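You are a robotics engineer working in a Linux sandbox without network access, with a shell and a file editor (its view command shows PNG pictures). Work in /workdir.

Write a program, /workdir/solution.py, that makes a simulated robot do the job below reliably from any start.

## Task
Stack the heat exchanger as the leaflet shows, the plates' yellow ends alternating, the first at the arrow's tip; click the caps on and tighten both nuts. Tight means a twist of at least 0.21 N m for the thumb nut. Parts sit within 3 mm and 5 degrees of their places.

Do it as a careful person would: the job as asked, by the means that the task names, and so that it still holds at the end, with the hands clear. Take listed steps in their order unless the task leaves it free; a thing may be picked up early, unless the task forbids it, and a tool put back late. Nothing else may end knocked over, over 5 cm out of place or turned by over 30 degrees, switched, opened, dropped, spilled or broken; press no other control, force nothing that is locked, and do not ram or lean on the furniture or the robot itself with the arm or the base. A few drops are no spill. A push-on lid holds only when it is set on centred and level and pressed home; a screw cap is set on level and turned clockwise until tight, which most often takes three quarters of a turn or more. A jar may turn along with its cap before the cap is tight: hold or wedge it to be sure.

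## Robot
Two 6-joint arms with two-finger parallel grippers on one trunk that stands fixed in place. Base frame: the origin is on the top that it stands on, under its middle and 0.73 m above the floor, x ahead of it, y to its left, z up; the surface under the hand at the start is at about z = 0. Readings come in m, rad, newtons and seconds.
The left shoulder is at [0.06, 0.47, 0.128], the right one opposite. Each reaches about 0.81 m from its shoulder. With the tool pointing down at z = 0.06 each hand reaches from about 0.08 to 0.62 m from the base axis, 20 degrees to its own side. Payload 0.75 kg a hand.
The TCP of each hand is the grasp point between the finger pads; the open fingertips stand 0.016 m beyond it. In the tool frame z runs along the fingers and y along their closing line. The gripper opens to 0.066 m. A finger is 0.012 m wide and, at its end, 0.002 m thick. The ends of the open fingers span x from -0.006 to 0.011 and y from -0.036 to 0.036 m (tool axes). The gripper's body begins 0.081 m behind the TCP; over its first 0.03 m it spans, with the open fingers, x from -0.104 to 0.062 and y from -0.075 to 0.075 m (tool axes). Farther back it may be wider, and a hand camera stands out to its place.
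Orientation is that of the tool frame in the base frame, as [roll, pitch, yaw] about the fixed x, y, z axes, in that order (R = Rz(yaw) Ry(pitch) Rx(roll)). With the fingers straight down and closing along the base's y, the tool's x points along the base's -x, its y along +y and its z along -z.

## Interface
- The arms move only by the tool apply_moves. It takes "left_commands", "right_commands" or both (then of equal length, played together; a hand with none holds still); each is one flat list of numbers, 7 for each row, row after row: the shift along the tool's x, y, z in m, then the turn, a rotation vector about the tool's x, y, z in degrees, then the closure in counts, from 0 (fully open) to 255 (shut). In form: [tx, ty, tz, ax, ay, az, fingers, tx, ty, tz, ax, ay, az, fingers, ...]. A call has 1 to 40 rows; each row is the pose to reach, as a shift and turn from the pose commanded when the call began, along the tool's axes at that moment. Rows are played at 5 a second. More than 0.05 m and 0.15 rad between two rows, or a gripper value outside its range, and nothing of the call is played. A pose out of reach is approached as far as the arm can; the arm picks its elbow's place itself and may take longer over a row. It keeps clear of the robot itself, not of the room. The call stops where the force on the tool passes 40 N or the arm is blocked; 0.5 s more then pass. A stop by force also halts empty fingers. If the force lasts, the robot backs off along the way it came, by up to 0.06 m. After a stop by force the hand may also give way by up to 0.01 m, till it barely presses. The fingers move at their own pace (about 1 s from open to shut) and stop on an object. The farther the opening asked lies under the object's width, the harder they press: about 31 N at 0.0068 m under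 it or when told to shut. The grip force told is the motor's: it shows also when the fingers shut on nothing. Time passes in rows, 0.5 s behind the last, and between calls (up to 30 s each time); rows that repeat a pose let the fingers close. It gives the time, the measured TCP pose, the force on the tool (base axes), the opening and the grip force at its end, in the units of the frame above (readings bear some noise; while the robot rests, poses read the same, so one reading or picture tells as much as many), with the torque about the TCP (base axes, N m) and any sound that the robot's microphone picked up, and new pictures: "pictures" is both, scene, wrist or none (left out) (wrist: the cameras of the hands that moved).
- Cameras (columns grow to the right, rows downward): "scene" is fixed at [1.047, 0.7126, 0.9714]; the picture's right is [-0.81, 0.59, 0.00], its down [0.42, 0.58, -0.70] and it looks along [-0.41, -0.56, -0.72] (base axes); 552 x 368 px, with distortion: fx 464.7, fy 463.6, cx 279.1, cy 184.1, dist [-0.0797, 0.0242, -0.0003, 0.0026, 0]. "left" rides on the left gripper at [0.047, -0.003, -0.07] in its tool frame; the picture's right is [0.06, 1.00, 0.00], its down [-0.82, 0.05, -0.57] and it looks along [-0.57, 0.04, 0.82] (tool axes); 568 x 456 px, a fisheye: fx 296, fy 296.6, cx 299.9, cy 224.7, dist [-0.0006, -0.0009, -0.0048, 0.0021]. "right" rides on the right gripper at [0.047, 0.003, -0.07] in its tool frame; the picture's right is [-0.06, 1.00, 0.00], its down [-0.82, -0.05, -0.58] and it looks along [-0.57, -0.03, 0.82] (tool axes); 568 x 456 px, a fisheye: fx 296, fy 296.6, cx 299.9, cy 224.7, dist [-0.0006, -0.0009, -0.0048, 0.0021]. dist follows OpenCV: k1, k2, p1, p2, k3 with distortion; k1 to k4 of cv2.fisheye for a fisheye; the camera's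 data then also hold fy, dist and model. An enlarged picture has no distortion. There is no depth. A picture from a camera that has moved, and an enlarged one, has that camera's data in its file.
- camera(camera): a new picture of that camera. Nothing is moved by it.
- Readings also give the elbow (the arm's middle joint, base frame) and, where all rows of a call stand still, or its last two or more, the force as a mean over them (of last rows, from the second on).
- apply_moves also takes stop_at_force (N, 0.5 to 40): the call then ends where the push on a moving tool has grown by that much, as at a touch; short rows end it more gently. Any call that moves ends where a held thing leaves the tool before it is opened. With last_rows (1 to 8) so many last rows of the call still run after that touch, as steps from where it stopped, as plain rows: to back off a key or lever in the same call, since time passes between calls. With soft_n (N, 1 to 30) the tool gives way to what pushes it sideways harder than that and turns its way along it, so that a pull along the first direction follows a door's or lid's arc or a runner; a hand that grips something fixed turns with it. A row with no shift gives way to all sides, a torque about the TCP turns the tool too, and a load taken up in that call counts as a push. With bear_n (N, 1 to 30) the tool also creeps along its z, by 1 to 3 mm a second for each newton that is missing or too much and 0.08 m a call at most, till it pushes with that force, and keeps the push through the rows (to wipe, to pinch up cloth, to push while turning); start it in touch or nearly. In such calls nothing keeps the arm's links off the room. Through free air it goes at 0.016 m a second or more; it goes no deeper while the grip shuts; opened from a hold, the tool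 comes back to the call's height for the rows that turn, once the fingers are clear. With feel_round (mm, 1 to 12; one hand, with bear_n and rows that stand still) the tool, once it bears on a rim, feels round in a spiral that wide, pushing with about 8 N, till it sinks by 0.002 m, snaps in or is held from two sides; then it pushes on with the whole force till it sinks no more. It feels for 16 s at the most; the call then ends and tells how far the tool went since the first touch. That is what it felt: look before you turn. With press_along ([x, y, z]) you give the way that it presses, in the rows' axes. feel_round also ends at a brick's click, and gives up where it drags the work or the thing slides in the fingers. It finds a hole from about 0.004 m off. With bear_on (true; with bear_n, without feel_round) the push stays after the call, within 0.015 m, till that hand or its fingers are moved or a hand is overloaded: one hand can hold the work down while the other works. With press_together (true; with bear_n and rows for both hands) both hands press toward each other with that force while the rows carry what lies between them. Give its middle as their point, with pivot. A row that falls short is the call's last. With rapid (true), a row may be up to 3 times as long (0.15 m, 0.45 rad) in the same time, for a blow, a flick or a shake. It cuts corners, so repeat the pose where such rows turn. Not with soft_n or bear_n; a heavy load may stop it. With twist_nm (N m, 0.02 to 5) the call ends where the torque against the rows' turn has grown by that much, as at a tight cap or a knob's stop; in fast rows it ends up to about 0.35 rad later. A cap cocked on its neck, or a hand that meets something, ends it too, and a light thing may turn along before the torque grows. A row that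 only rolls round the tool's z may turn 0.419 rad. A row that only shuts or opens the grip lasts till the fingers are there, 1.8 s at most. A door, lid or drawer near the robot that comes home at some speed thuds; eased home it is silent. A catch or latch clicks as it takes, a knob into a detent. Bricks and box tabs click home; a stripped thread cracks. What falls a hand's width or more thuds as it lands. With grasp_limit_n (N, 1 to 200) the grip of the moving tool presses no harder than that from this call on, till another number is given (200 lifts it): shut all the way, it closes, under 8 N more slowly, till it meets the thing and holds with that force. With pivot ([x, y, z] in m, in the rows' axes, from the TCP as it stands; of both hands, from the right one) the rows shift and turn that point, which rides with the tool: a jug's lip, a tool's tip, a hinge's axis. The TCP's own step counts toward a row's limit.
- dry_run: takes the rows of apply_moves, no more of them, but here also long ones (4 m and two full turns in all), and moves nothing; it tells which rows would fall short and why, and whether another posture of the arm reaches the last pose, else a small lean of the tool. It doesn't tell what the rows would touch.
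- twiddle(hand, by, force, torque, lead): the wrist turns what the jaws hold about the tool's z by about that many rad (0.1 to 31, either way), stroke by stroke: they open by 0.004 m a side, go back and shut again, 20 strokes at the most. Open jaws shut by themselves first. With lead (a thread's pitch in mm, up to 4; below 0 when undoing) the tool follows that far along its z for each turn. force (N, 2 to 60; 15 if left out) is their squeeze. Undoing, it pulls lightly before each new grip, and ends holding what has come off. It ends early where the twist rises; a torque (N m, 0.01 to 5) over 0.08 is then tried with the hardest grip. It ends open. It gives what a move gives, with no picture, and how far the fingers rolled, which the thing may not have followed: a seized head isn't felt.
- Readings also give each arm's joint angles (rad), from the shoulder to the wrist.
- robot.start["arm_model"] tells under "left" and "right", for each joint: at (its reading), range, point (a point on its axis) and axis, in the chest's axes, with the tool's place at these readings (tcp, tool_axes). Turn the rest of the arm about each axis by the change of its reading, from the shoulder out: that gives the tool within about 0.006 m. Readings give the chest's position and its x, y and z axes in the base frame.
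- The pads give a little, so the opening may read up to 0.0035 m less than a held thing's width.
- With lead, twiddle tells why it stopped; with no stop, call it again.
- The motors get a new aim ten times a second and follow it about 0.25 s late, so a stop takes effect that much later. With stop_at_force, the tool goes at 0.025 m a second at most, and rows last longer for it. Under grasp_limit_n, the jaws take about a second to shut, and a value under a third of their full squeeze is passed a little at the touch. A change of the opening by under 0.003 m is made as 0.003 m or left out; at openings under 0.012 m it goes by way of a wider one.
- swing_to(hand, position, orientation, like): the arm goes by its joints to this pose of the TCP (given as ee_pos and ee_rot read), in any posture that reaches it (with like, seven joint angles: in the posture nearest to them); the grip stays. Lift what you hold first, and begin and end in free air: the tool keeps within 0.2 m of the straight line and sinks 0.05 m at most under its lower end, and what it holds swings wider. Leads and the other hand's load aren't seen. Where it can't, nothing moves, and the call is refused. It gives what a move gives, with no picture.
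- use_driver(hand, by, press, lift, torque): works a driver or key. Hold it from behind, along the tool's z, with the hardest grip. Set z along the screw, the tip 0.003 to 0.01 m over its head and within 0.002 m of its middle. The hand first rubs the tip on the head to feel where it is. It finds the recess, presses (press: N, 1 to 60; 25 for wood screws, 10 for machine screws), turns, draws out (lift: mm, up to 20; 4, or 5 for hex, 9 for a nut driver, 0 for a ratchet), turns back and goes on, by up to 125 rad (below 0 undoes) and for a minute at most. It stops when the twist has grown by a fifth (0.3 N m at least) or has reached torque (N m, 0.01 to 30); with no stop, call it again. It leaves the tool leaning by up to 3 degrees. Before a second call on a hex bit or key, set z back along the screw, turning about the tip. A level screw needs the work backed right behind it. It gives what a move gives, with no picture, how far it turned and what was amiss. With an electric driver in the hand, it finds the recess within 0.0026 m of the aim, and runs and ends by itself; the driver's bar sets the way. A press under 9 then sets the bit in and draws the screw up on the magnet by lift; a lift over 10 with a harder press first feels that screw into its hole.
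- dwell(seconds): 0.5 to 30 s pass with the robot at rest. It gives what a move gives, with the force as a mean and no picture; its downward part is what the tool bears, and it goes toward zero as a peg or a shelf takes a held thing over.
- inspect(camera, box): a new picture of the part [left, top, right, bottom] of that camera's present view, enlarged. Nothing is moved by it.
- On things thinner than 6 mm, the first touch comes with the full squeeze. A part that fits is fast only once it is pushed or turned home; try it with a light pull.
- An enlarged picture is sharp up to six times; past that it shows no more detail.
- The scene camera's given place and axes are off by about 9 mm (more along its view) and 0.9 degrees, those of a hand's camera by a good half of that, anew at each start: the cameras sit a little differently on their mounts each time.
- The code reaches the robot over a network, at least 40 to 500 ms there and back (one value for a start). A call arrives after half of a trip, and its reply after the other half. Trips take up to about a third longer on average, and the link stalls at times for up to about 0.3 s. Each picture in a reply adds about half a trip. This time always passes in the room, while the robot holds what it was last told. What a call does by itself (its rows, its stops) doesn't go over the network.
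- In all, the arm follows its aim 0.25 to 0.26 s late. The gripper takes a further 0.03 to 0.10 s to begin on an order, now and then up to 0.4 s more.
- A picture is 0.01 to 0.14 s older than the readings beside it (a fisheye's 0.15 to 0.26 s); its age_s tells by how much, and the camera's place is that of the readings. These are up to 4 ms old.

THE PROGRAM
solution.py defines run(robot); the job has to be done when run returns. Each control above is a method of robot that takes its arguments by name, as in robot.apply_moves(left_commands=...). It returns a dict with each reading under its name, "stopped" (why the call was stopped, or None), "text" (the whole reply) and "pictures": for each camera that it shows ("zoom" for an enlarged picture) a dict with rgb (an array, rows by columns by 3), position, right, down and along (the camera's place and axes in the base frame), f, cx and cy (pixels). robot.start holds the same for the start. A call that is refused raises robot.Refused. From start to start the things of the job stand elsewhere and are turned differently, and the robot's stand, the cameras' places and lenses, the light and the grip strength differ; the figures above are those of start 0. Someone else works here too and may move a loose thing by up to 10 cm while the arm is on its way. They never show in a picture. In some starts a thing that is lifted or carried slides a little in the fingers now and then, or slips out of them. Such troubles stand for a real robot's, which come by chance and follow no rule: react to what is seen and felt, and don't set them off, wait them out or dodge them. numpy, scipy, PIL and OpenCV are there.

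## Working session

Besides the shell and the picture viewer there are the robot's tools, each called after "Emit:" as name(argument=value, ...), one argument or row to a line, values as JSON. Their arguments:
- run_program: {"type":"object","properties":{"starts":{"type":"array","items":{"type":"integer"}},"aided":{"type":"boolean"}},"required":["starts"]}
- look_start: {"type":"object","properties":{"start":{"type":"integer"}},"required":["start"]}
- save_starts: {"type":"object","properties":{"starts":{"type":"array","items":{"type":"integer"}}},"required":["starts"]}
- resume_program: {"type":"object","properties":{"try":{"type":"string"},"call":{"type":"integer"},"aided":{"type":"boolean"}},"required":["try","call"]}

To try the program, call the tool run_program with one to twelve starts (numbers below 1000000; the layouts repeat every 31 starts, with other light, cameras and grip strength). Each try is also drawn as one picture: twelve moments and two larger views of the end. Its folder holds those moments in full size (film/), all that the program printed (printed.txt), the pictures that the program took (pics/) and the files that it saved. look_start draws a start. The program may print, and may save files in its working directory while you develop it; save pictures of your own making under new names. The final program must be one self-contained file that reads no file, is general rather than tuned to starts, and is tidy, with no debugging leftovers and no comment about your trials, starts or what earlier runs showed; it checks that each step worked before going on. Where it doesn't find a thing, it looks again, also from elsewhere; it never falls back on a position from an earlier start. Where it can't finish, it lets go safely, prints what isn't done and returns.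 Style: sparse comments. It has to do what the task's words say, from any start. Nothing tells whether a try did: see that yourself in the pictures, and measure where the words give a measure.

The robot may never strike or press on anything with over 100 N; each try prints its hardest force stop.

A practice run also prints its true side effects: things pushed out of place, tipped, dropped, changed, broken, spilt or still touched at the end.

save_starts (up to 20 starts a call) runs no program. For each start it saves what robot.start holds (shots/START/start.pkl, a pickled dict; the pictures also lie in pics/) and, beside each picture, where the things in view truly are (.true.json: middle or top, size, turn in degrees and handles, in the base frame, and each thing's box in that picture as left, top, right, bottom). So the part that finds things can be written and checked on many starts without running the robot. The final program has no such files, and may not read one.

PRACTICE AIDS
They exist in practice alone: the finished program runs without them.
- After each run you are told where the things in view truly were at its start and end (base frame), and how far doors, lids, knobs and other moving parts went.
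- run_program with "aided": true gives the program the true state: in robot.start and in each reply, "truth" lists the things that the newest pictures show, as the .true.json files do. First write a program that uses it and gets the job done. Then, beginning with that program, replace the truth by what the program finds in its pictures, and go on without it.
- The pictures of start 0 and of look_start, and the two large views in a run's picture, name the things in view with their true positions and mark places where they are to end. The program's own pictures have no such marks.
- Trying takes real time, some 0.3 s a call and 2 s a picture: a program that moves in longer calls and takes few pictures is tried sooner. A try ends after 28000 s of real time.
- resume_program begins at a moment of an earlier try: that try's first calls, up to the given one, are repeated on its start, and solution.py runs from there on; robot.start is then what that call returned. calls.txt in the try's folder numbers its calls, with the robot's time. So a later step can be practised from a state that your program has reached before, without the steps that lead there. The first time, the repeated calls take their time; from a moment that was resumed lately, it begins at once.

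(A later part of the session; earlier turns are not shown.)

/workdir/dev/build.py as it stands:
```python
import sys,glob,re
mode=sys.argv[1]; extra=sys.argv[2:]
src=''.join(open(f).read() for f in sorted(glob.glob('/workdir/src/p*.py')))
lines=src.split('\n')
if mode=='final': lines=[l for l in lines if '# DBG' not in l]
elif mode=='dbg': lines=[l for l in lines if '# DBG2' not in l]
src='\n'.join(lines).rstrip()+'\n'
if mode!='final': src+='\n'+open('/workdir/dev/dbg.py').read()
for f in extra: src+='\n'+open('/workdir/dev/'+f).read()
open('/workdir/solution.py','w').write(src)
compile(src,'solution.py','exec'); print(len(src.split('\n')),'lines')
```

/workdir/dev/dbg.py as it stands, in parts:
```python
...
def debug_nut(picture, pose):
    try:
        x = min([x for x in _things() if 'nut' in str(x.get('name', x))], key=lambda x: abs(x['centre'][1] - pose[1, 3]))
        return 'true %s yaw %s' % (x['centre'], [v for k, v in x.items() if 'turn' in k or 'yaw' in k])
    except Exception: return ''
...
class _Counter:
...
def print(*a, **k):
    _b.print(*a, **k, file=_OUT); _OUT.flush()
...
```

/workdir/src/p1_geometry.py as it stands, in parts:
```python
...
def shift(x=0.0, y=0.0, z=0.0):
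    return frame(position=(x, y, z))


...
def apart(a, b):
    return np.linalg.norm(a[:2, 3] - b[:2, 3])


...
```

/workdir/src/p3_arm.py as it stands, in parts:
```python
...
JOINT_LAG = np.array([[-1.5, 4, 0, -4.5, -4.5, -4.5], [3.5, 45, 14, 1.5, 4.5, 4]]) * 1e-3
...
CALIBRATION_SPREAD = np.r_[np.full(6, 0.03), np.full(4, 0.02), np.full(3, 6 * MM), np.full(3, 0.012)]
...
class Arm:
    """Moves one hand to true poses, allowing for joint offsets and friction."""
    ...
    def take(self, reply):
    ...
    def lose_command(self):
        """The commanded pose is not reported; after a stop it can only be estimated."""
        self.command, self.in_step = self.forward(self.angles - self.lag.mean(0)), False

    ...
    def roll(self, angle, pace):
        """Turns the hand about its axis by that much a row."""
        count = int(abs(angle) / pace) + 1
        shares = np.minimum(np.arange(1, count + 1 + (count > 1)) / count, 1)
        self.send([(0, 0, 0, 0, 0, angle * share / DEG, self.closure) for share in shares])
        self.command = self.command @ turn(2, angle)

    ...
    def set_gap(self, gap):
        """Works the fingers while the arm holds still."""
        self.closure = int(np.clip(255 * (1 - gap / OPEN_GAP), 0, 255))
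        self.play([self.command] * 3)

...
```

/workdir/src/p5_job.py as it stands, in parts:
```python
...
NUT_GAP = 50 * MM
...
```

```bash
cd /workdir && cp solution.py sol_042.py && ls runs/042_start146 runs/042_start146/film; ls runs/042_start146/pics | tail -30; tail -150 runs/042_start146/calls.txt | cut -c1-200
```

```text
runs/042_start146:
calls.txt
film
film.png
pics
printed.txt
solution.py

runs/042_start146/film:
00_0s.png
01_42s.png
02_76s.png
03_165s.png
04_245s.png
05_313s.png
06_438s.png
07_544s.png
08_750s.png
09_1031s.png
10_1145s.png
11_1271s.png
740_zoom.json
740_zoom.png
744_zoom.json
744_zoom.png
755_zoom.json
755_zoom.png
760_zoom.json
760_zoom.png
771_zoom.json
771_zoom.png
775_zoom.json
775_zoom.png
787_zoom.json
787_zoom.png
791_zoom.json
791_zoom.png
804_zoom.json
804_zoom.png
808_zoom.json
808_zoom.png
828_zoom.json
828_zoom.png
832_zoom.json
832_zoom.png
845_zoom.json
845_zoom.png
849_zoom.json
849_zoom.png
861_zoom.json
861_zoom.png
664 1096.4 s apply_moves
665 1097.2 s apply_moves
666 1097.9 s apply_moves
667 1098.7 s apply_moves
668 1099.4 s apply_moves
669 1100.1 s apply_moves
670 1100.9 s apply_moves
671 1101.6 s apply_moves
672 1102.4 s apply_moves
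673 1103.1 s apply_moves
674 1103.9 s apply_moves
675 1104.6 s apply_moves
676 1106.1 s apply_moves
677 1109.3 s apply_moves
678 1110.4 s apply_moves
679 1112.0 s apply_moves
680 1112.7 s apply_moves
681 1113.5 s apply_moves
682 1114.2 s apply_moves
683 1115.0 s apply_moves
684 1115.7 s apply_moves
685 1116.4 s apply_moves
686 1117.2 s apply_moves
687 1117.9 s apply_moves
688 1119.3 s apply_moves
689 1120.4 s apply_moves
690 1122.4 s apply_moves
691 1122.4 s inspect
692 1123.9 s apply_moves
693 1125.0 s apply_moves
694 1127.6 s apply_moves
695 1127.7 s inspect
696 1130.2 s apply_moves
697 1131.7 s apply_moves
698 1132.5 s apply_moves
699 1133.4 s apply_moves
700 1134.1 s apply_moves
701 1134.9 s apply_moves
702 1135.6 s apply_moves
703 1137.2 s apply_moves
704 1137.9 s apply_moves
705 1139.9 s apply_moves
706 1139.9 s inspect
707 1141.4 s apply_moves
708 1142.5 s apply_moves
709 1145.2 s apply_moves
710 1145.2 s inspect
711 1147.7 s apply_moves
712 1148.8 s apply_moves
713 1150.4 s apply_moves
714 1151.1 s apply_moves
715 1151.9 s apply_moves
716 1152.6 s apply_moves
717 1153.4 s apply_moves
718 1154.7 s apply_moves
719 1155.6 s apply_moves
720 1157.8 s apply_moves
721 1157.8 s inspect
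722 1159.3 s apply_moves
723 1160.5 s apply_moves
724 1162.5 s apply_moves
725 1162.5 s inspect
726 1165.0 s apply_moves
727 1166.2 s apply_moves
728 1167.7 s apply_moves
729 1168.5 s apply_moves
730 1169.2 s apply_moves
731 1170.0 s apply_moves
732 1170.7 s apply_moves
733 1171.4 s apply_moves
734 1173.0 s apply_moves
735 1173.8 s apply_moves
736 1175.8 s apply_moves
737 1175.8 s inspect
738 1177.3 s apply_moves
739 1178.5 s apply_moves
740 1181.0 s apply_moves
741 1181.1 s inspect
742 1183.6 s apply_moves
743 1184.7 s apply_moves
744 1185.9 s apply_moves
745 1187.0 s apply_moves
746 1188.6 s apply_moves
747 1189.3 s apply_moves
748 1190.1 s apply_moves
749 1190.8 s apply_moves
750 1191.6 s apply_moves
751 1193.3 s apply_moves
752 1194.3 s apply_moves
753 1196.2 s apply_moves
754 1196.2 s inspect
755 1198.3 s apply_moves
756 1199.5 s apply_moves
757 1201.5 s apply_moves
758 1201.5 s inspect
759 1204.0 s apply_moves
760 1205.2 s apply_moves
761 1206.3 s apply_moves
762 1207.5 s apply_moves
763 1208.6 s apply_moves
764 1209.7 s apply_moves
765 1211.3 s apply_moves
766 1212.0 s apply_moves
767 1212.8 s apply_moves
768 1213.5 s apply_moves
769 1214.3 s apply_moves
770 1215.0 s apply_moves
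771 1215.8 s apply_moves
772 1216.5 s apply_moves
773 1217.2 s apply_moves
774 1218.6 s apply_moves
775 1219.7 s apply_moves
776 1221.7 s apply_moves
777 1221.7 s inspect
778 1223.2 s apply_moves
779 1224.3 s apply_moves
780 1226.9 s apply_moves
781 1227.0 s inspect
782 1229.5 s apply_moves
783 1230.6 s apply_moves
784 1231.8 s apply_moves
785 1232.9 s apply_moves
786 1234.5 s apply_moves
787 1235.2 s apply_moves
788 1236.0 s apply_moves
789 1236.7 s apply_moves
790 1237.4 s apply_moves
791 1239.0 s apply_moves
792 1239.7 s apply_moves
793 1241.7 s apply_moves
794 1241.7 s inspect
795 1243.2 s apply_moves
796 1244.4 s apply_moves
797 1246.4 s apply_moves
798 1246.4 s inspect
799 1248.9 s apply_moves
800 1250.0 s apply_moves
801 1251.6 s apply_moves
802 1252.3 s apply_moves
803 1253.1 s apply_moves
804 1253.8 s apply_moves
805 1254.7 s apply_moves
806 1255.4 s apply_moves
807 1256.9 s apply_moves
808 1257.7 s apply_moves
809 1259.8 s apply_moves
810 1259.9 s inspect
811 1261.4 s apply_moves
812 1268.9 s apply_moves
813 1271.1 s apply_moves
```

View /workdir/runs/042_start146/film.png

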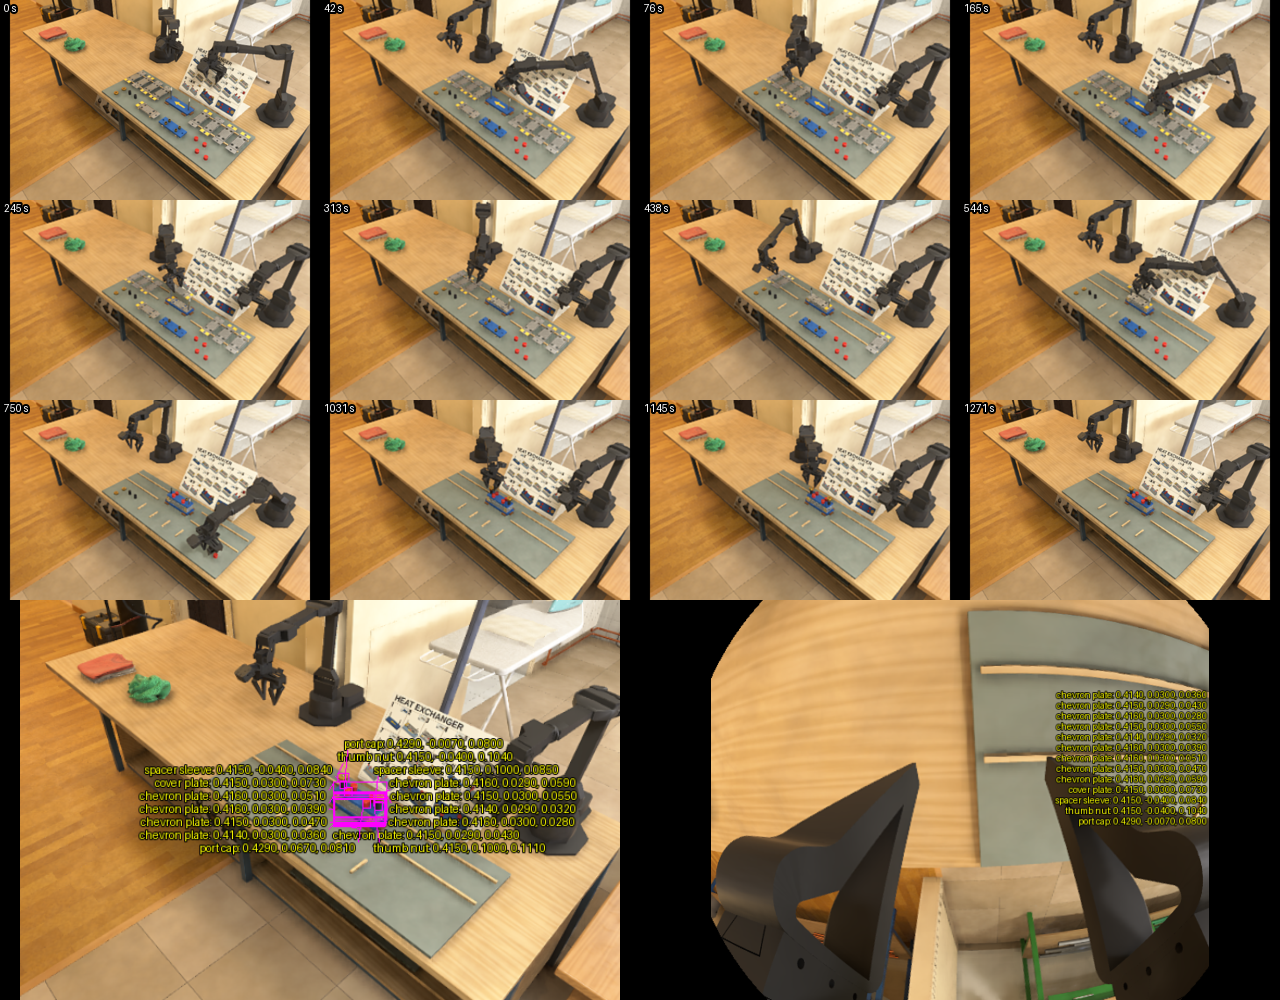

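```bash
cd /workdir && python3 dev/build.py all && cat runs/042_start152/printed.txt; awk '{print $2,$4}' runs/042_start152/calls.txt | awk 'NR%60==0' | tr '\n' ';'; grep -n swing runs/042_start152/calls.txt
```

```text
1573 lines
172.2 camera;284.3 apply_moves;401.4 apply_moves;508.1 camera;602.2 apply_moves;707.5 apply_moves;792.1 apply_moves;888.0 apply_moves;989.7 camera;1104.0 apply_moves;1200.9 apply_moves;1263.7 apply_moves;1317.8 apply_moves;1377.5 apply_moves;1450.8 apply_moves;1540.5 apply_moves;1596.5 apply_moves;1649.6 apply_moves;1:1 0.8 s swing_to
2:2 1.6 s swing_to
167:167 377.6 s swing_to
259:259 540.0 s swing_to
269:269 553.3 s swing_to
282:282 570.3 s swing_to
```

Emit:
run_program(
  starts=[146,152],
  aided=true,
)

```text
start 146: the program ran to its end; ended at 1366 s after 857 calls; force stops 0; side effects: none; picture: runs/043_start146/film.png
truly, at the start (base frame, m): chevron plate middle [0.415, -0.13, 0.023], turned -180.0 degrees; chevron plate middle [0.415, -0.213, 0.023], turned -180.0 degrees; chevron plate middle [0.415, -0.296, 0.023], turned 0.0 degrees; chevron plate middle [0.415, -0.379, 0.023], turned -180.0 degrees; chevron plate middle [0.415, 0.19, 0.023], turned 0.0 degrees; chevron plate middle [0.415, 0.273, 0.023], turned -180.0 degrees; chevron plate middle [0.415, 0.356, 0.023], turned 0.0 degrees; chevron plate middle [0.415, 0.439, 0.023], turned 0.0 degrees; chevron plate middle [0.58, -0.07, 0.023], turned 90.0 degrees; cover plate middle [0.58, 0.13, 0.033], turned 90.0 degrees; spacer sleeve middle [0.555, -0.21, 0.025], turned 90.0 degrees; spacer sleeve middle [0.555, -0.265, 0.025], turned 90.0 degrees; thumb nut middle [0.555, -0.325, 0.019], turned 90.0 degrees; thumb nut middle [0.617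, -0.325, 0.019], turned 90.0 degrees; port cap middle [0.55, 0.27, 0.021], turned 90.0 degrees; port cap middle [0.55, 0.325, 0.021], turned 90.0 degrees
truly, at the end (base frame, m): chevron plate middle [0.415, 0.03, 0.032], turned -91.0 degrees; chevron plate middle [0.415, 0.03, 0.039], turned -91.0 degrees; chevron plate middle [0.416, 0.031, 0.055], turned -90.0 degrees; chevron plate middle [0.415, 0.03, 0.051], turned 89.0 degrees; chevron plate middle [0.416, 0.03, 0.028], turned 90.0 degrees; chevron plate middle [0.416, 0.03, 0.047], turned -90.0 degrees; chevron plate middle [0.415, 0.03, 0.043], turned 90.0 degrees; chevron plate middle [0.415, 0.03, 0.059], turned 89.0 degrees; chevron plate middle [0.416, 0.03, 0.035], turned 90.0 degrees; cover plate middle [0.415, 0.031, 0.073], turned 89.0 degrees; spacer sleeve middle [0.415, 0.1, 0.084], turned -166.0 degrees; spacer sleeve middle [0.414, -0.04, 0.084], turned -73.0 degrees; thumb nut middle [0.415, -0.04, 0.104], turned 165.0 degrees; thumb nut middle [0.415, 0.1, 0.104], turned 145.0 degrees; port cap middle [0.429, -0.007, 0.08], turned 135.0 degrees; port cap middle [0.429, 0.067, 0.08], turned 75.0 degrees
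TROUBLE call 492 t=901 pic 144 step 17 right at [558.1 -286.7 67.5 y134.1 t140.9]: the right arm was stopped in row 11 (right hand): the held thing left the tool; the commanded pose is now t
TROUBLE call 506 t=922 pic 147 step 17 right at [544.6 -264.6 62.0 y137.0 t140.4]: the right arm was stopped in row 9 (right hand): the held thing left the tool; the commanded pose is now th
fitted 18 tight [1, 1, 1, 1, 0, 0, 1, 1] t=1366 real 2751 cpu 203

start 152: the program ran to its end; ended at 1312 s after 775 calls; force stops 0; side effects: none; picture: runs/043_start152/film.png
truly, at the start (base frame, m): chevron plate middle [0.415, -0.13, 0.023], turned 180.0 degrees; chevron plate middle [0.415, -0.213, 0.023], turned 180.0 degrees; chevron plate middle [0.415, -0.296, 0.023], turned 0.0 degrees; chevron plate middle [0.415, -0.379, 0.023], turned 180.0 degrees; chevron plate middle [0.415, 0.19, 0.023], turned 0.0 degrees; chevron plate middle [0.415, 0.273, 0.023], turned 180.0 degrees; chevron plate middle [0.415, 0.356, 0.023], turned 0.0 degrees; chevron plate middle [0.415, 0.439, 0.023], turned 0.0 degrees; chevron plate middle [0.58, -0.07, 0.023], turned 90.0 degrees; cover plate middle [0.58, 0.13, 0.033], turned 90.0 degrees; spacer sleeve middle [0.555, -0.21, 0.025], turned 90.0 degrees; spacer sleeve middle [0.555, -0.265, 0.025], turned 90.0 degrees; thumb nut middle [0.555, -0.325, 0.019], turned 90.0 degrees; thumb nut middle [0.617, -0.325, 0.019], turned 90.0 degrees; port cap middle [0.55, 0.27, 0.021], turned 90.0 degrees; port cap middle [0.55, 0.325, 0.021], turned 90.0 degrees
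truly, at the end (base frame, m): chevron plate middle [0.414, 0.029, 0.031], turned -90.0 degrees; chevron plate middle [0.415, 0.029, 0.039], turned -90.0 degrees; chevron plate middle [0.415, 0.03, 0.055], turned -90.0 degrees; chevron plate middle [0.415, 0.03, 0.051], turned 90.0 degrees; chevron plate middle [0.414, 0.03, 0.028], turned 90.0 degrees; chevron plate middle [0.415, 0.03, 0.047], turned -90.0 degrees; chevron plate middle [0.415, 0.03, 0.043], turned 90.0 degrees; chevron plate middle [0.415, 0.03, 0.059], turned 90.0 degrees; chevron plate middle [0.415, 0.029, 0.035], turned 90.0 degrees; cover plate middle [0.415, 0.03, 0.073], turned 90.0 degrees; spacer sleeve middle [0.415, 0.1, 0.084], turned -165.0 degrees; spacer sleeve middle [0.415, -0.04, 0.084], turned 14.0 degrees; thumb nut middle [0.414, -0.04, 0.104], turned 0.0 degrees; thumb nut middle [0.415, 0.1, 0.104], turned 29.0 degrees; port cap middle [0.429, -0.007, 0.08], turned 121.0 degrees; port cap middle [0.401, -0.007, 0.08], turned -89.0 degrees
fitted 18 tight [1, 1, 1, 1, 0, 0, 1, 1] t=1312 real 2867 cpu 196
```

```bash
cd /workdir; ls runs/042_start146/pics/*zoom.png | tail -22; cat dev/mont.py; sed -n 520,664p runs/042_start146/calls.txt | awk '{printf "%s:%s%s ", $1,$2,($4=="apply_moves"?"":" "$4)}'; echo; grep -n -E "^   (nut|turn)" runs/043_start146/out.txt | cut -c1-150
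```

```text
runs/042_start146/pics/569_zoom.png
runs/042_start146/pics/576_zoom.png
runs/042_start146/pics/582_zoom.png
runs/042_start146/pics/584_zoom.png
runs/042_start146/pics/587_zoom.png
runs/042_start146/pics/590_zoom.png
runs/042_start146/pics/593_zoom.png
runs/042_start146/pics/740_zoom.png
runs/042_start146/pics/744_zoom.png
runs/042_start146/pics/755_zoom.png
runs/042_start146/pics/760_zoom.png
runs/042_start146/pics/771_zoom.png
runs/042_start146/pics/775_zoom.png
runs/042_start146/pics/787_zoom.png
runs/042_start146/pics/791_zoom.png
runs/042_start146/pics/804_zoom.png
runs/042_start146/pics/808_zoom.png
runs/042_start146/pics/828_zoom.png
runs/042_start146/pics/832_zoom.png
runs/042_start146/pics/845_zoom.png
runs/042_start146/pics/849_zoom.png
runs/042_start146/pics/861_zoom.png
import sys
from PIL import Image, ImageDraw
def mont(files,out,cols=2,scale=1.0):
    ims=[Image.open(f).convert('RGB') for f in files]
    ims=[i.resize((int(i.width*scale),int(i.height*scale)),Image.LANCZOS) for i in ims]
    w=max(i.width for i in ims);h=max(i.height for i in ims)
    rows=(len(ims)+cols-1)//cols
    W=Image.new('RGB',(w*cols,h*rows))
    d=ImageDraw.Draw(W)
    for k,i in enumerate(ims):
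        W.paste(i,(w*(k%cols),h*(k//cols))); d.text((w*(k%cols)+3,h*(k//cols)+3),files[k].split('/')[-1],fill=(255,0,255))
    W.save(out)
if __name__=='__main__':
    mont(sys.argv[3:],'/tmp/m.png',int(sys.argv[1]),float(sys.argv[2]))
520:904.2 521:909.3 522:909.3 camera 523:910.8 524:910.9 inspect 525:912.9 526:914.4 527:915.8 528:923.6 529:930.5 530:930.5 inspect 531:931.8 532:933.0 533:934.1 534:935.3 535:937.4 536:937.5 inspect 537:938.9 538:939.0 inspect 539:940.2 540:942.4 541:942.4 inspect 542:943.9 543:945.4 544:945.5 inspect 545:946.9 546:950.6 547:950.7 inspect 548:953.1 549:954.7 550:955.4 551:957.4 552:959.3 553:961.3 554:962.0 555:963.7 556:966.9 557:968.0 558:969.2 559:970.7 560:971.5 561:973.4 562:975.4 563:977.3 564:978.0 565:979.6 566:982.7 567:983.9 568:985.0 569:986.2 570:987.7 571:988.4 572:990.4 573:992.3 574:994.3 575:995.0 576:996.6 577:999.7 578:1000.8 579:1002.0 580:1003.1 581:1004.7 582:1005.4 583:1007.4 584:1009.3 585:1011.2 586:1012.0 587:1013.5 588:1016.7 589:1017.8 590:1019.4 591:1020.1 592:1022.0 593:1024.0 594:1025.9 595:1026.7 596:1028.2 597:1031.4 598:1032.9 599:1033.6 600:1035.6 601:1037.5 602:1039.5 603:1040.2 604:1041.8 605:1045.0 606:1046.1 607:1047.3 608:1048.4 609:1050.0 610:1050.7 611:1052.7 612:1053.4 613:1054.2 614:1054.9 615:1055.6 616:1056.4 617:1057.1 618:1057.9 619:1058.6 620:1059.3 621:1060.1 622:1060.8 623:1061.6 624:1062.3 625:1063.1 626:1063.8 627:1064.5 628:1065.3 629:1066.0 630:1066.8 631:1067.5 632:1068.3 633:1069.0 634:1069.8 635:1070.5 636:1072.0 637:1075.2 638:1076.3 639:1077.9 640:1078.6 641:1079.3 642:1080.1 643:1080.8 644:1081.6 645:1082.3 646:1083.1 647:1083.8 648:1084.5 649:1085.3 650:1086.0 651:1086.8 652:1087.5 653:1088.3 654:1089.0 655:1089.7 656:1090.5 657:1091.2 658:1092.0 659:1092.7 660:1093.5 661:1094.2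 662:1094.9 663:1095.7 664:1096.4 
406:   nut [418.2 -42.8 119.5 y-90.5 t0.6] 0.83 play 7.7 stretch 0.5911 true [0.415, -0.04, 0.111] yaw [0.0]
410:   turn 1.60 twist -0.03 walk 0.2 gap 27.8 z 92.4 force [-6. -7. -4.]
411:   turn 1.60 twist -0.01 walk 0.6 gap 27.8 z 91.6 force [2. 3. 1.]
412:   turn 1.60 twist 0.05 walk 1.0 gap 27.7 z 89.3 force [-0.  0. -5.]
414:   turn 1.60 twist 0.04 walk 0.4 gap 27.4 z 90.4 force [-2. -3.  0.]
415:   turn 1.60 twist 0.05 walk 0.0 gap 27.3 z 90.2 force [1. 2. 0.]
416:   turn 1.60 twist 0.04 walk 0.4 gap 27.3 z 90.0 force [ 3.  3. -0.]
419:   turn 1.60 twist 0.08 walk 0.1 gap 27.2 z 88.8 force [5. 5. 0.]
420:   turn 1.60 twist 0.04 walk 0.1 gap 27.2 z 88.6 force [ 3.  4. -0.]
421:   turn 1.60 twist 0.03 walk 0.2 gap 27.2 z 88.2 force [4. 7. 1.]
423:   turn 1.60 twist 0.03 walk 1.1 gap 27.2 z 89.8 force [6. 8. 3.]
424:   turn 1.60 twist 0.03 walk 0.9 gap 27.2 z 89.7 force [2. 1. 0.]
425:   turn 1.60 twist 0.08 walk 0.6 gap 27.2 z 89.4 force [3. 4. 0.]
429:   turn 1.60 twist 0.03 walk 1.1 gap 27.2 z 88.7 force [ 4.  4. -4.]
430:   turn 1.60 twist 0.04 walk 1.3 gap 27.2 z 88.4 force [ 1. -0. -6.]
431:   turn 1.60 twist 0.05 walk 1.0 gap 27.2 z 88.3 force [3. 5. 1.]
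434:   turn 1.60 twist 0.06 walk 2.7 gap 27.2 z 90.5 force [-8. -8. -3.]
435:   turn 1.60 twist 0.09 walk 3.9 gap 27.2 z 90.2 force [-3. -2. -5.]
436:   turn 1.60 twist 0.06 walk 3.0 gap 27.2 z 90.1 force [5. 7. 0.]
439:   turn 1.60 twist 0.05 walk 0.4 gap 27.3 z 91.3 force [ 6.  6. -0.]
440:   turn 1.60 twist 0.05 walk 0.7 gap 27.3 z 90.8 force [4. 3. 0.]
441:   turn 1.60 twist 0.09 walk 0.6 gap 27.3 z 90.5 force [3. 3. 0.]
444:   turn 0.14 twist 0.02 walk 0.2 gap 27.3 z 90.7 force [-3. -4. -6.]
445:   turn 0.14 twist 0.03 walk 0.1 gap 27.3 z 90.6 force [2. 2. 2.]
446:   turn 0.14 twist 0.02 walk 0.1 gap 27.3 z 90.5 force [2. 1. 1.]
447:   turn 0.14 twist 0.02 walk 0.2 gap 27.3 z 90.6 force [1. 1. 1.]
448:   turn 0.14 twist 0.05 walk 0.1 gap 27.3 z 90.6 force [1. 2. 1.]
449:   turn 0.14 twist 0.03 walk 0.1 gap 27.3 z 90.5 force [1. 0. 2.]
450:   turn 0.14 twist 0.05 walk 0.2 gap 27.3 z 90.5 force [-4. -5. -6.]
451:   turn 0.14 twist 0.03 walk 0.2 gap 27.3 z 90.5 force [-4. -5. -5.]
452:   turn 0.14 twist 0.01 walk 0.3 gap 27.3 z 90.2 force [-4. -4. -6.]
453:   turn 0.14 twist 0.04 walk 0.2 gap 27.3 z 90.2 force [-3. -4. -6.]
454:   turn 0.14 twist 0.03 walk 0.2 gap 27.3 z 90.2 force [-3. -6. -6.]
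455:   turn 0.14 twist 0.04 walk 0.1 gap 27.3 z 90.2 force [-3. -5. -6.]
456:   turn 0.14 twist 0.07 walk 0.1 gap 27.3 z 90.2 force [-6. -6. -9.]
457:   turn 0.14 twist 0.05 walk 0.1 gap 27.3 z 90.2 force [1. 3. 3.]
458:   turn 0.14 twist -0.00 walk 0.2 gap 27.4 z 90.1 force [1. 2. 2.]
459:   turn 0.14 twist 0.02 walk 0.1 gap 27.3 z 90.1 force [2. 2. 3.]
460:   turn 0.14 twist 0.03 walk 0.4 gap 27.3 z 89.9 force [2. 3. 6.]
461:   turn 0.14 twist 0.04 walk 0.2 gap 27.3 z 89.9 force [2. 4. 4.]
462:   turn 0.14 twist 0.09 walk 0.2 gap 27.3 z 89.9 force [ -7.  -6. -10.]
463:   turn 0.14 twist 0.02 walk 0.2 gap 27.3 z 89.8 force [3. 4. 7.]
464:   turn 0.14 twist 0.04 walk 0.1 gap 27.3 z 90.1 force [ -5.  -6. -11.]
465:   turn 0.14 twist 0.08 walk 0.2 gap 27.3 z 90.0 force [0. 1. 0.]
466:   turn 0.14 twist 0.06 walk 0.2 gap 27.3 z 90.1 force [-1. -2. -6.]
467:   turn 0.14 twist 0.06 walk 0.1 gap 27.2 z 90.1 force [2. 3. 1.]
468:   turn 0.14 twist 0.07 walk 0.1 gap 27.2 z 90.1 force [ 1.  3. -0.]
469:   turn 0.14 twist 0.07 walk 0.2 gap 27.2 z 90.2 force [ -6.  -6. -11.]
470:   turn 0.14 twist 0.05 walk 0.2 gap 27.2 z 90.1 force [3. 5. 7.]
471:   turn 0.14 twist 0.07 walk 0.0 gap 27.2 z 89.9 force [-2. -0. -8.]
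472:   turn 0.14 twist 0.11 walk 0.0 gap 27.2 z 89.9 force [-1. -0. -8.]
473:   turn 0.14 twist 0.12 walk 0.2 gap 27.2 z 89.9 force [ 1.  3. -3.]
474:   turn 0.14 twist 0.13 walk 0.1 gap 27.2 z 89.9 force [ 2.  3. -4.]
475:   turn 0.14 twist 0.14 walk 0.2 gap 27.2 z 89.8 force [ 0.  2. -5.]
476:   turn 0.14 twist 0.15 walk 0.3 gap 27.2 z 89.9 force [6. 7. 4.]
477:   turn 0.14 twist 0.13 walk 0.1 gap 27.2 z 89.9 force [6. 7. 3.]
480:   turn 0.14 twist 0.16 walk 0.1 gap 27.3 z 89.8 force [3. 5. 1.]
481:   turn 0.14 twist 0.16 walk 0.1 gap 27.3 z 89.7 force [4. 5. 1.]
482:   turn 0.14 twist 0.16 walk 0.1 gap 27.2 z 89.7 force [5. 5. 1.]
483:   turn 0.14 twist 0.14 walk 0.0 gap 27.2 z 89.7 force [5. 6. 1.]
484:   turn 0.14 twist 0.18 walk 0.0 gap 27.2 z 89.7 force [5. 6. 0.]
485:   turn 0.14 twist 0.16 walk 0.1 gap 27.2 z 89.6 force [5. 6. 1.]
486:   turn 0.14 twist 0.21 walk 0.0 gap 27.2 z 89.6 force [4. 6. 0.]
487:   turn 0.14 twist 0.18 walk 0.1 gap 27.2 z 89.6 force [5. 6. 1.]
488:   turn 0.14 twist 0.19 walk 0.1 gap 27.3 z 89.7 force [6. 4. 3.]
489:   turn 0.14 twist 0.23 walk 0.0 gap 27.3 z 89.7 force [6. 4. 2.]
490:   turn 0.14 twist 0.22 walk 0.1 gap 27.3 z 89.7 force [6. 5. 1.]
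491:   turn 0.14 twist 0.24 walk 0.2 gap 27.3 z 89.9 force [-2. -3. -4.]
492:   turn 0.14 twist 0.26 walk 0.1 gap 27.3 z 89.8 force [6. 5. 2.]
493:   turn 0.14 twist 0.22 walk 0.1 gap 27.3 z 89.8 force [5. 5. 1.]
494:   turn 0.14 twist 0.24 walk 0.0 gap 27.3 z 89.8 force [4. 5. 1.]
495:   turn 0.14 twist 0.28 walk 0.0 gap 27.3 z 89.8 force [5. 4. 2.]
496:   turn 0.14 twist 0.29 walk 0.1 gap 27.3 z 89.8 force [-3. -4.  0.]
497:   turn 0.14 twist 0.29 walk 0.0 gap 27.3 z 89.8 force [-3. -2. -0.]
498:   turn 0.14 twist 0.30 walk 0.0 gap 27.4 z 89.7 force [5. 5. 1.]
499:   turn 0.14 twist 0.32 walk 0.1 gap 27.4 z 89.7 force [4. 4. 2.]
500:   turn 0.14 twist 0.36 walk 0.0 gap 27.4 z 89.7 force [4. 4. 2.]
501:   turn 0.14 twist 0.33 walk 0.1 gap 27.4 z 89.7 force [-2. -2. -0.]
502:   turn 0.14 twist 0.33 walk 0.1 gap 27.4 z 89.7 force [-3. -2.  0.]
503:   turn 0.14 twist 0.33 walk 0.2 gap 27.6 z 89.7 force [-2. -3.  0.]
504:   turn 0.14 twist 0.25 walk 2.0 gap 27.9 z 89.5 force [-2. -2.  0.]
505:   nut [417.8 -43.3 112.5 y-90.5 t0.6] 0.72 play 0.8 stretch 0.5920 true [0.415, -0.04, 0.104] yaw [165.0]
507:   nut [418.2 96.1 119.0 y-90.1 t0.2] 0.94 play 7.3 stretch 0.5618 true [0.415, 0.1, 0.111] yaw [59.0]
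511:   turn 1.60 twist 0.01 walk 0.5 gap 27.9 z 90.0 force [-3.  4.  0.]
512:   turn 1.60 twist -0.03 walk 1.1 gap 27.9 z 90.5 force [-1.  2.  0.]
513:   turn 1.60 twist 0.00 walk 0.9 gap 27.9 z 90.7 force [-2.  2. -0.]
516:   turn 1.60 twist 0.04 walk 0.8 gap 27.9 z 89.2 force [-3.  2. -1.]
517:   turn 1.60 twist 0.04 walk 1.1 gap 27.9 z 88.9 force [-3.  4. -7.]
518:   turn 1.60 twist 0.04 walk 0.6 gap 27.9 z 88.9 force [ 3. -2. -1.]
520:   turn 1.60 twist 0.03 walk 0.3 gap 27.7 z 89.2 force [-2.  2. -1.]
521:   turn 1.60 twist 0.02 walk 0.2 gap 27.7 z 88.9 force [-2.  1. -0.]
522:   turn 1.60 twist 0.06 walk 0.3 gap 27.7 z 88.8 force [ 1. -1.  0.]
525:   turn 1.60 twist 0.09 walk 0.6 gap 27.4 z 88.4 force [ 2. -3. -2.]
526:   turn 1.60 twist 0.05 walk 0.9 gap 27.4 z 88.3 force [-1. -0. -4.]
527:   turn 1.60 twist 0.04 walk 0.9 gap 27.2 z 88.3 force [-5.  5. -7.]
529:   turn 1.60 twist 0.02 walk 1.6 gap 27.3 z 89.8 force [-4.  4. -0.]
530:   turn 1.60 twist 0.01 walk 2.2 gap 27.2 z 89.8 force [-3.  6. -5.]
531:   turn 1.60 twist 0.02 walk 1.7 gap 27.2 z 89.7 force [ 0. -0. -5.]
534:   turn 1.60 twist 0.01 walk 0.4 gap 27.3 z 89.3 force [-3.  3.  1.]
535:   turn 1.60 twist 0.08 walk 0.5 gap 27.3 z 89.0 force [ 1. -0. -0.]
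536:   turn 1.60 twist 0.05 walk 0.3 gap 27.3 z 88.8 force [-2.  3. -1.]
539:   turn 1.60 twist 0.04 walk 0.5 gap 27.3 z 89.1 force [-3.  3. -1.]
540:   turn 0.14 twist 0.05 walk 0.1 gap 27.3 z 89.1 force [-1.  1.  1.]
541:   turn 0.14 twist 0.06 walk 0.0 gap 27.3 z 89.0 force [ 0. -0.  1.]
542:   turn 0.14 twist 0.03 walk 0.1 gap 27.3 z 89.1 force [ 1. -1.  1.]
543:   turn 0.14 twist 0.04 walk 0.0 gap 27.3 z 89.1 force [ 1. -1.  0.]
544:   turn 0.14 twist 0.03 walk 0.1 gap 27.3 z 89.1 force [ 2. -0. -0.]
545:   turn 0.14 twist 0.02 walk 0.0 gap 27.3 z 89.1 force [-2.  2. -1.]
546:   turn 0.14 twist 0.05 walk 0.1 gap 27.3 z 89.0 force [ 1. -1.  1.]
547:   turn 0.14 twist 0.03 walk 0.1 gap 27.3 z 89.0 force [ 1. -0.  1.]
548:   turn 0.14 twist 0.03 walk 0.0 gap 27.3 z 89.0 force [ 1. -1. -1.]
549:   turn 0.14 twist 0.04 walk 0.1 gap 27.3 z 89.0 force [-2.  2. -4.]
550:   turn 0.14 twist 0.04 walk 0.0 gap 27.3 z 89.0 force [-2.  2. -0.]
551:   turn 0.14 twist 0.05 walk 0.1 gap 27.3 z 89.0 force [-2.  4. -2.]
552:   turn 0.14 twist 0.03 walk 0.0 gap 27.3 z 88.9 force [1. 1. 1.]
553:   turn 0.14 twist 0.04 walk 0.3 gap 27.3 z 88.8 force [ 1. -1.  1.]
554:   turn 0.14 twist 0.01 walk 0.1 gap 27.3 z 88.8 force [-2.  3. -2.]
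555:   turn 0.14 twist 0.05 walk 0.0 gap 27.3 z 88.8 force [ 1. -2. -0.]
556:   turn 0.14 twist 0.02 walk 0.1 gap 27.3 z 88.8 force [-2.  2. -1.]
557:   turn 0.14 twist 0.03 walk 0.0 gap 27.3 z 88.8 force [-3.  4. -3.]
558:   turn 0.14 twist 0.07 walk 0.0 gap 27.3 z 88.7 force [ 1. -2. -1.]
559:   turn 0.14 twist 0.02 walk 0.1 gap 27.3 z 88.7 force [-0. -2.  1.]
560:   turn 0.14 twist 0.04 walk 0.1 gap 27.3 z 88.7 force [ 0. -0.  0.]
561:   turn 0.14 twist 0.04 walk 0.0 gap 27.3 z 88.7 force [-2.  1. -2.]
562:   turn 0.12 twist 0.08 walk 0.1 gap 27.3 z 88.6 force [-0.  0. -1.]
565:   turn 0.14 twist 0.01 walk 0.0 gap 27.7 z 90.4 force [-0.  1. -7.]
566:   turn 0.14 twist 0.02 walk 0.0 gap 27.7 z 90.4 force [-1.  1. -5.]
567:   turn 0.14 twist 0.05 walk 0.1 gap 27.7 z 90.4 force [-1.  1. -3.]
568:   turn 0.14 twist 0.04 walk 0.0 gap 27.7 z 90.3 force [-0.  1. -4.]
569:   turn 0.14 twist 0.03 walk 0.0 gap 27.7 z 90.3 force [-1.  0. -4.]
570:   turn 0.14 twist 0.05 walk 0.3 gap 27.4 z 90.3 force [ 1. -1. -2.]
571:   turn 0.14 twist 0.02 walk 0.0 gap 27.4 z 90.3 force [-1.  1. -6.]
572:   turn 0.14 twist 0.04 walk 0.1 gap 27.4 z 90.3 force [ 1. -1. -2.]
573:   turn 0.14 twist -0.01 walk 0.0 gap 27.4 z 90.3 force [-1.  1. -5.]
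574:   turn 0.14 twist 0.03 walk 0.1 gap 27.4 z 90.3 force [-4.  3. -9.]
575:   turn 0.14 twist 0.04 walk 0.0 gap 27.3 z 90.3 force [-2.  1. -4.]
576:   turn 0.14 twist 0.02 walk 0.1 gap 27.3 z 90.3 force [ 0. -0.  1.]
577:   turn 0.14 twist 0.05 walk 0.1 gap 27.3 z 90.2 force [-0. -1.  2.]
578:   turn 0.14 twist 0.02 walk 0.0 gap 27.3 z 90.2 force [-1.  0. -1.]
579:   turn 0.14 twist 0.06 walk 0.1 gap 27.3 z 90.2 force [ 0. -0. -1.]
580:   turn 0.14 twist 0.03 walk 0.0 gap 27.3 z 90.2 force [-0.  1. -3.]
581:   turn 0.14 twist 0.01 walk 0.1 gap 27.3 z 90.1 force [ 0. -1.  0.]
582:   turn 0.14 twist 0.03 walk 0.0 gap 27.3 z 90.1 force [-0. -0. -0.]
583:   turn 0.14 twist 0.00 walk 0.1 gap 27.3 z 90.2 force [-3.  3. -8.]
584:   turn 0.14 twist 0.03 walk 0.2 gap 27.3 z 89.9 force [-2.  2. -6.]
585:   turn 0.14 twist 0.05 walk 0.0 gap 27.3 z 89.9 force [-0. -0. -0.]
586:   turn 0.14 twist 0.05 walk 0.1 gap 27.3 z 89.9 force [-4.  3. -7.]
587:   turn 0.14 twist 0.05 walk 0.1 gap 27.3 z 89.9 force [ -3.   4. -10.]
588:   turn 0.14 twist 0.05 walk 0.1 gap 27.3 z 89.9 force [ -3.   3. -10.]
589:   turn 0.14 twist 0.02 walk 0.0 gap 27.3 z 89.8 force [ 1.  0. -3.]
590:   turn 0.14 twist 0.08 walk 0.1 gap 27.3 z 89.8 force [-3.  3. -9.]
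591:   turn 0.14 twist 0.04 walk 0.0 gap 27.3 z 89.8 force [ 0. -1. -3.]
592:   turn 0.14 twist 0.04 walk 0.1 gap 27.3 z 89.8 force [-1.  1. -7.]
593:   turn 0.14 twist 0.04 walk 0.1 gap 27.3 z 89.8 force [ -3.   3. -10.]
594:   turn 0.14 twist 0.01 walk 0.0 gap 27.3 z 89.7 force [ 0. -0. -2.]
595:   turn 0.14 twist 0.08 walk 0.1 gap 27.3 z 89.7 force [ 0. -1. -4.]
596:   turn 0.14 twist 0.09 walk 0.1 gap 27.3 z 89.7 force [-2.  0. -6.]
597:   turn 0.14 twist 0.05 walk 0.0 gap 27.3 z 89.7 force [-0. -0. -6.]
598:   turn 0.14 twist 0.04 walk 0.1 gap 27.3 z 89.9 force [-2.  2. -6.]
603:   turn 0.14 twist 0.06 walk 0.0 gap 27.3 z 89.9 force [ 0. -0.  0.]
604:   turn 0.14 twist 0.05 walk 0.1 gap 27.3 z 89.8 force [-1. -0.  2.]
605:   turn 0.14 twist 0.06 walk 0.0 gap 27.3 z 89.9 force [-3.  3.  1.]
606:   turn 0.14 twist 0.07 walk 0.1 gap 27.3 z 89.9 force [-3.  3.  0.]
607:   turn 0.14 twist 0.10 walk 0.1 gap 27.3 z 89.8 force [-3.  3. -0.]
608:   turn 0.14 twist 0.10 walk 0.0 gap 27.3 z 89.8 force [-2.  3.  0.]
609:   turn 0.14 twist 0.12 walk 0.1 gap 27.3 z 89.8 force [-2.  1.  0.]
610:   turn 0.14 twist 0.12 walk 0.1 gap 27.3 z 89.8 force [0. 1. 1.]
611:   turn 0.14 twist 0.11 walk 0.1 gap 27.3 z 89.7 force [ 2. -2.  5.]
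612:   turn 0.14 twist 0.10 walk 0.1 gap 27.2 z 89.7 force [-0.  1. -0.]
613:   turn 0.14 twist 0.15 walk 0.0 gap 27.2 z 89.7 force [-2.  3. -1.]
614:   turn 0.14 twist 0.13 walk 0.2 gap 27.2 z 89.9 force [-3.  3.  0.]
615:   turn 0.14 twist 0.11 walk 0.1 gap 27.2 z 89.8 force [-1.  2. -0.]
616:   turn 0.14 twist 0.14 walk 0.1 gap 27.2 z 89.8 force [-2.  2. -0.]
617:   turn 0.14 twist 0.16 walk 0.1 gap 27.2 z 89.7 force [ 1. -0.  0.]
618:   turn 0.14 twist 0.15 walk 0.1 gap 27.2 z 89.7 force [ 0.  1. -0.]
619:   turn 0.14 twist 0.15 walk 0.0 gap 27.2 z 89.7 force [-2.  2.  0.]
620:   turn 0.14 twist 0.17 walk 0.1 gap 27.2 z 89.7 force [-3.  2.  1.]
621:   turn 0.14 twist 0.22 walk 0.0 gap 27.2 z 89.7 force [-0.  1.  0.]
622:   turn 0.14 twist 0.19 walk 0.1 gap 27.2 z 89.7 force [-2.  4. -0.]
623:   turn 0.14 twist 0.20 walk 0.1 gap 27.2 z 89.7 force [-2.  2.  1.]
624:   turn 0.14 twist 0.21 walk 0.0 gap 27.2 z 89.7 force [-1.  2.  0.]
625:   turn 0.14 twist 0.21 walk 0.0 gap 27.3 z 89.6 force [ 0. -1.  0.]
626:   turn 0.14 twist 0.24 walk 0.1 gap 27.3 z 89.6 force [ 3. -1. -0.]
627:   turn 0.14 twist 0.24 walk 0.0 gap 27.3 z 89.6 force [ 1.  0. -1.]
628:   turn 0.14 twist 0.25 walk 0.1 gap 27.3 z 89.5 force [ 1. -1.  1.]
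629:   turn 0.14 twist 0.27 walk 0.1 gap 27.3 z 89.5 force [ 1. -1.  3.]
630:   turn 0.14 twist 0.30 walk 0.1 gap 27.3 z 89.5 force [ 2. -2. -0.]
631:   turn 0.14 twist 0.32 walk 0.1 gap 27.3 z 89.5 force [-0.  1. -0.]
632:   turn 0.14 twist 0.30 walk 0.2 gap 27.3 z 89.4 force [-1.  2. -0.]
633:   turn 0.14 twist 0.28 walk 0.1 gap 27.4 z 89.4 force [-2.  4. -2.]
634:   turn 0.14 twist 0.31 walk 0.1 gap 27.4 z 89.4 force [-1.  1. -1.]
635:   turn 0.14 twist 0.34 walk 0.1 gap 27.4 z 89.4 force [-1.  1.  0.]
636:   turn 0.14 twist 0.31 walk 1.3 gap 27.9 z 89.6 force [ 2. -1.  0.]
642:   turn 0.14 twist 0.13 walk 0.1 gap 28.1 z 89.1 force [-1. -1. -1.]
643:   turn 0.14 twist 0.15 walk 0.4 gap 27.4 z 89.2 force [-3.  2. -4.]
644:   turn 0.14 twist 0.33 walk 0.2 gap 27.4 z 89.3 force [-2.  2. -2.]
645:   turn 0.14 twist 0.23 walk 1.5 gap 27.9 z 89.4 force [-4.  2. -3.]
646:   nut [418.7 96.3 111.8 y-90.1 t0.2] 0.86 play 0.1 stretch 0.5611 true [0.415, 0.1, 0.104] yaw [145.0]
```

```bash
cd /workdir && P=runs/042_start146/pics; python3 dev/mont.py 4 0.4 $P/593_zoom.png $P/740_zoom.png $P/744_zoom.png $P/755_zoom.png $P/771_zoom.png $P/787_zoom.png $P/845_zoom.png $P/861_zoom.png; python3 -c "
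from PIL import Image; print(Image.open('/tmp/m.png').size)"; cat $P/740_zoom.json; nproc; uptime
```

```text
(908, 454)
{"position": [0.4609, -0.0361, 0.217], "right": [0.0865, -0.9957, -0.0331], "down": [-0.8309, -0.0903, 0.5491], "along": [-0.5497, -0.02, -0.8351], "f": 1088.5, "cx": 262.9, "cy": 439.4, "age_s": 0.172}2
 18:24:39 up 1 day, 34 min,  0 users,  load average: 0.12, 0.11, 0.10
```

View /tmp/m.png

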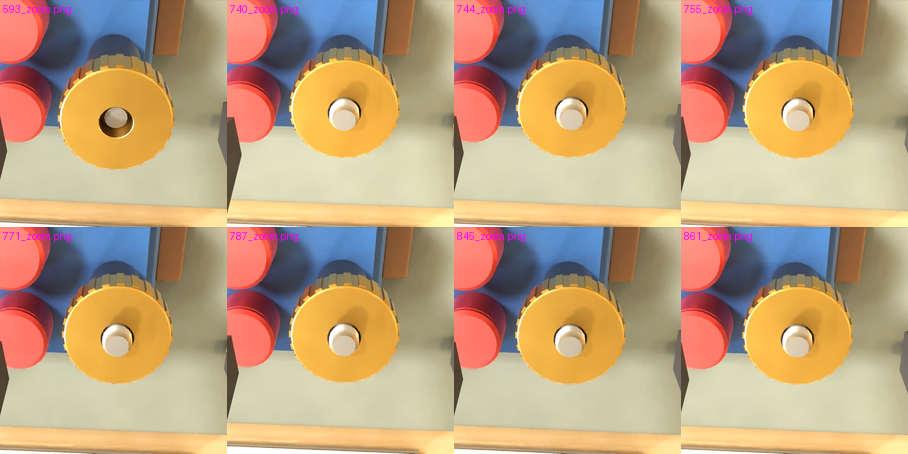

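```bash
cd /workdir && cat > dev/e21.py <<'E'

# practice only: twist readings on a nut that stands
def run(robot):
    robot=_Counter(robot)
    a=Arm.__new__(Arm); a.robot=robot; a.side='right'; a.sign=-1; a.snapped=False
    a.shoulder=np.array([0.0601,-0.47,0.1282]); a.calibration=np.zeros(len(CALIBRATION_SPREAD)); a.lag=JOINT_LAG.copy(); a.closure=255
    a.take(robot.start); a.lose_command()
    def nut():
        robot.camera(camera='right'); return debug_nut(None,shift(0.415,-0.04,0.1))
    def steps(n,size=0.14):
        tot=0
        for i in range(n):
            t=a.tool; a.roll(size,0.3); tot+=size
            print(f'  turn {size} twist {a.twist:.3f} walk {apart(t,a.tool)*1e3:.1f} gap {a.gap*1e3:.1f} grip {a.reply["right_grasp_force"]} force {a.force} q5 {a.angles[5]:.3f}')
        return tot
    print(robot.start['text']); print(nut())
    tot=steps(7); print(nut())
    for k,(back,size,n) in enumerate([(0,0.14,6),(0.3,0.14,6),(0.3,0.07,10),(0.3,0.05,14),(0.3,0.14,6),(0.3,0.07,10)]):
        a.set_gap(NUT_GAP); a.roll(-tot-back*(k%2*2-1),0.41); a.set_gap(0)
        print('regrip',k,a.gap, a.twist)
        tot=steps(n,size); print(nut())
    a.set_gap(NUT_GAP)
E
python3 dev/build.py all e21.py; python3 - <<'E'
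import pickle,glob
f=glob.glob('/workdir/shots/*/start.pkl')[0]; d=pickle.load(open(f,'rb')); print(d['chest position'], d['arm_model']['right']['point'][1])
E
```

```text
1596 lines
[0.0002, -0.0, 0.128] [0.06, -0.47, 0.0]
```

Emit:
resume_program(
  try="042_start146",
  call=680,
  aided=true,
)

```text
start 146: the program ran to its end; ended at 1185 s after 86 calls; force stops 0; side effects: none; picture: runs/044_start146/film.png
truly, at the start (base frame, m): chevron plate middle [0.415, -0.13, 0.023], turned -180.0 degrees; chevron plate middle [0.415, -0.213, 0.023], turned -180.0 degrees; chevron plate middle [0.415, -0.296, 0.023], turned 0.0 degrees; chevron plate middle [0.415, -0.379, 0.023], turned -180.0 degrees; chevron plate middle [0.415, 0.19, 0.023], turned 0.0 degrees; chevron plate middle [0.415, 0.273, 0.023], turned -180.0 degrees; chevron plate middle [0.415, 0.356, 0.023], turned 0.0 degrees; chevron plate middle [0.415, 0.439, 0.023], turned 0.0 degrees; chevron plate middle [0.58, -0.07, 0.023], turned 90.0 degrees; cover plate middle [0.58, 0.13, 0.033], turned 90.0 degrees; spacer sleeve middle [0.555, -0.21, 0.025], turned 90.0 degrees; spacer sleeve middle [0.555, -0.265, 0.025], turned 90.0 degrees; thumb nut middle [0.555, -0.325, 0.019], turned 90.0 degrees; thumb nut middle [0.617, -0.325, 0.019], turned 90.0 degrees; port cap middle [0.55, 0.27, 0.021], turned 90.0 degrees; port cap middle [0.55, 0.325, 0.021], turned 90.0 degrees
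truly, at the end (base frame, m): chevron plate middle [0.414, 0.029, 0.032], turned -90.0 degrees; chevron plate middle [0.416, 0.03, 0.039], turned -90.0 degrees; chevron plate middle [0.415, 0.031, 0.055], turned -90.0 degrees; chevron plate middle [0.416, 0.03, 0.051], turned 90.0 degrees; chevron plate middle [0.416, 0.03, 0.028], turned 90.0 degrees; chevron plate middle [0.415, 0.03, 0.047], turned -91.0 degrees; chevron plate middle [0.415, 0.03, 0.043], turned 89.0 degrees; chevron plate middle [0.415, 0.029, 0.059], turned 90.0 degrees; chevron plate middle [0.414, 0.031, 0.036], turned 90.0 degrees; cover plate middle [0.415, 0.03, 0.073], turned 90.0 degrees; spacer sleeve middle [0.415, 0.1, 0.085], turned -166.0 degrees; spacer sleeve middle [0.415, -0.04, 0.084], turned -76.0 degrees; thumb nut middle [0.414, -0.04, 0.104], turned 0.0 degrees; thumb nut middle [0.415, 0.1, 0.111], turned 29.0 degrees; port cap middle [0.429, -0.007, 0.08], turned 135.0 degrees; port cap middle [0.429, 0.067, 0.081], turned 76.0 degrees
```

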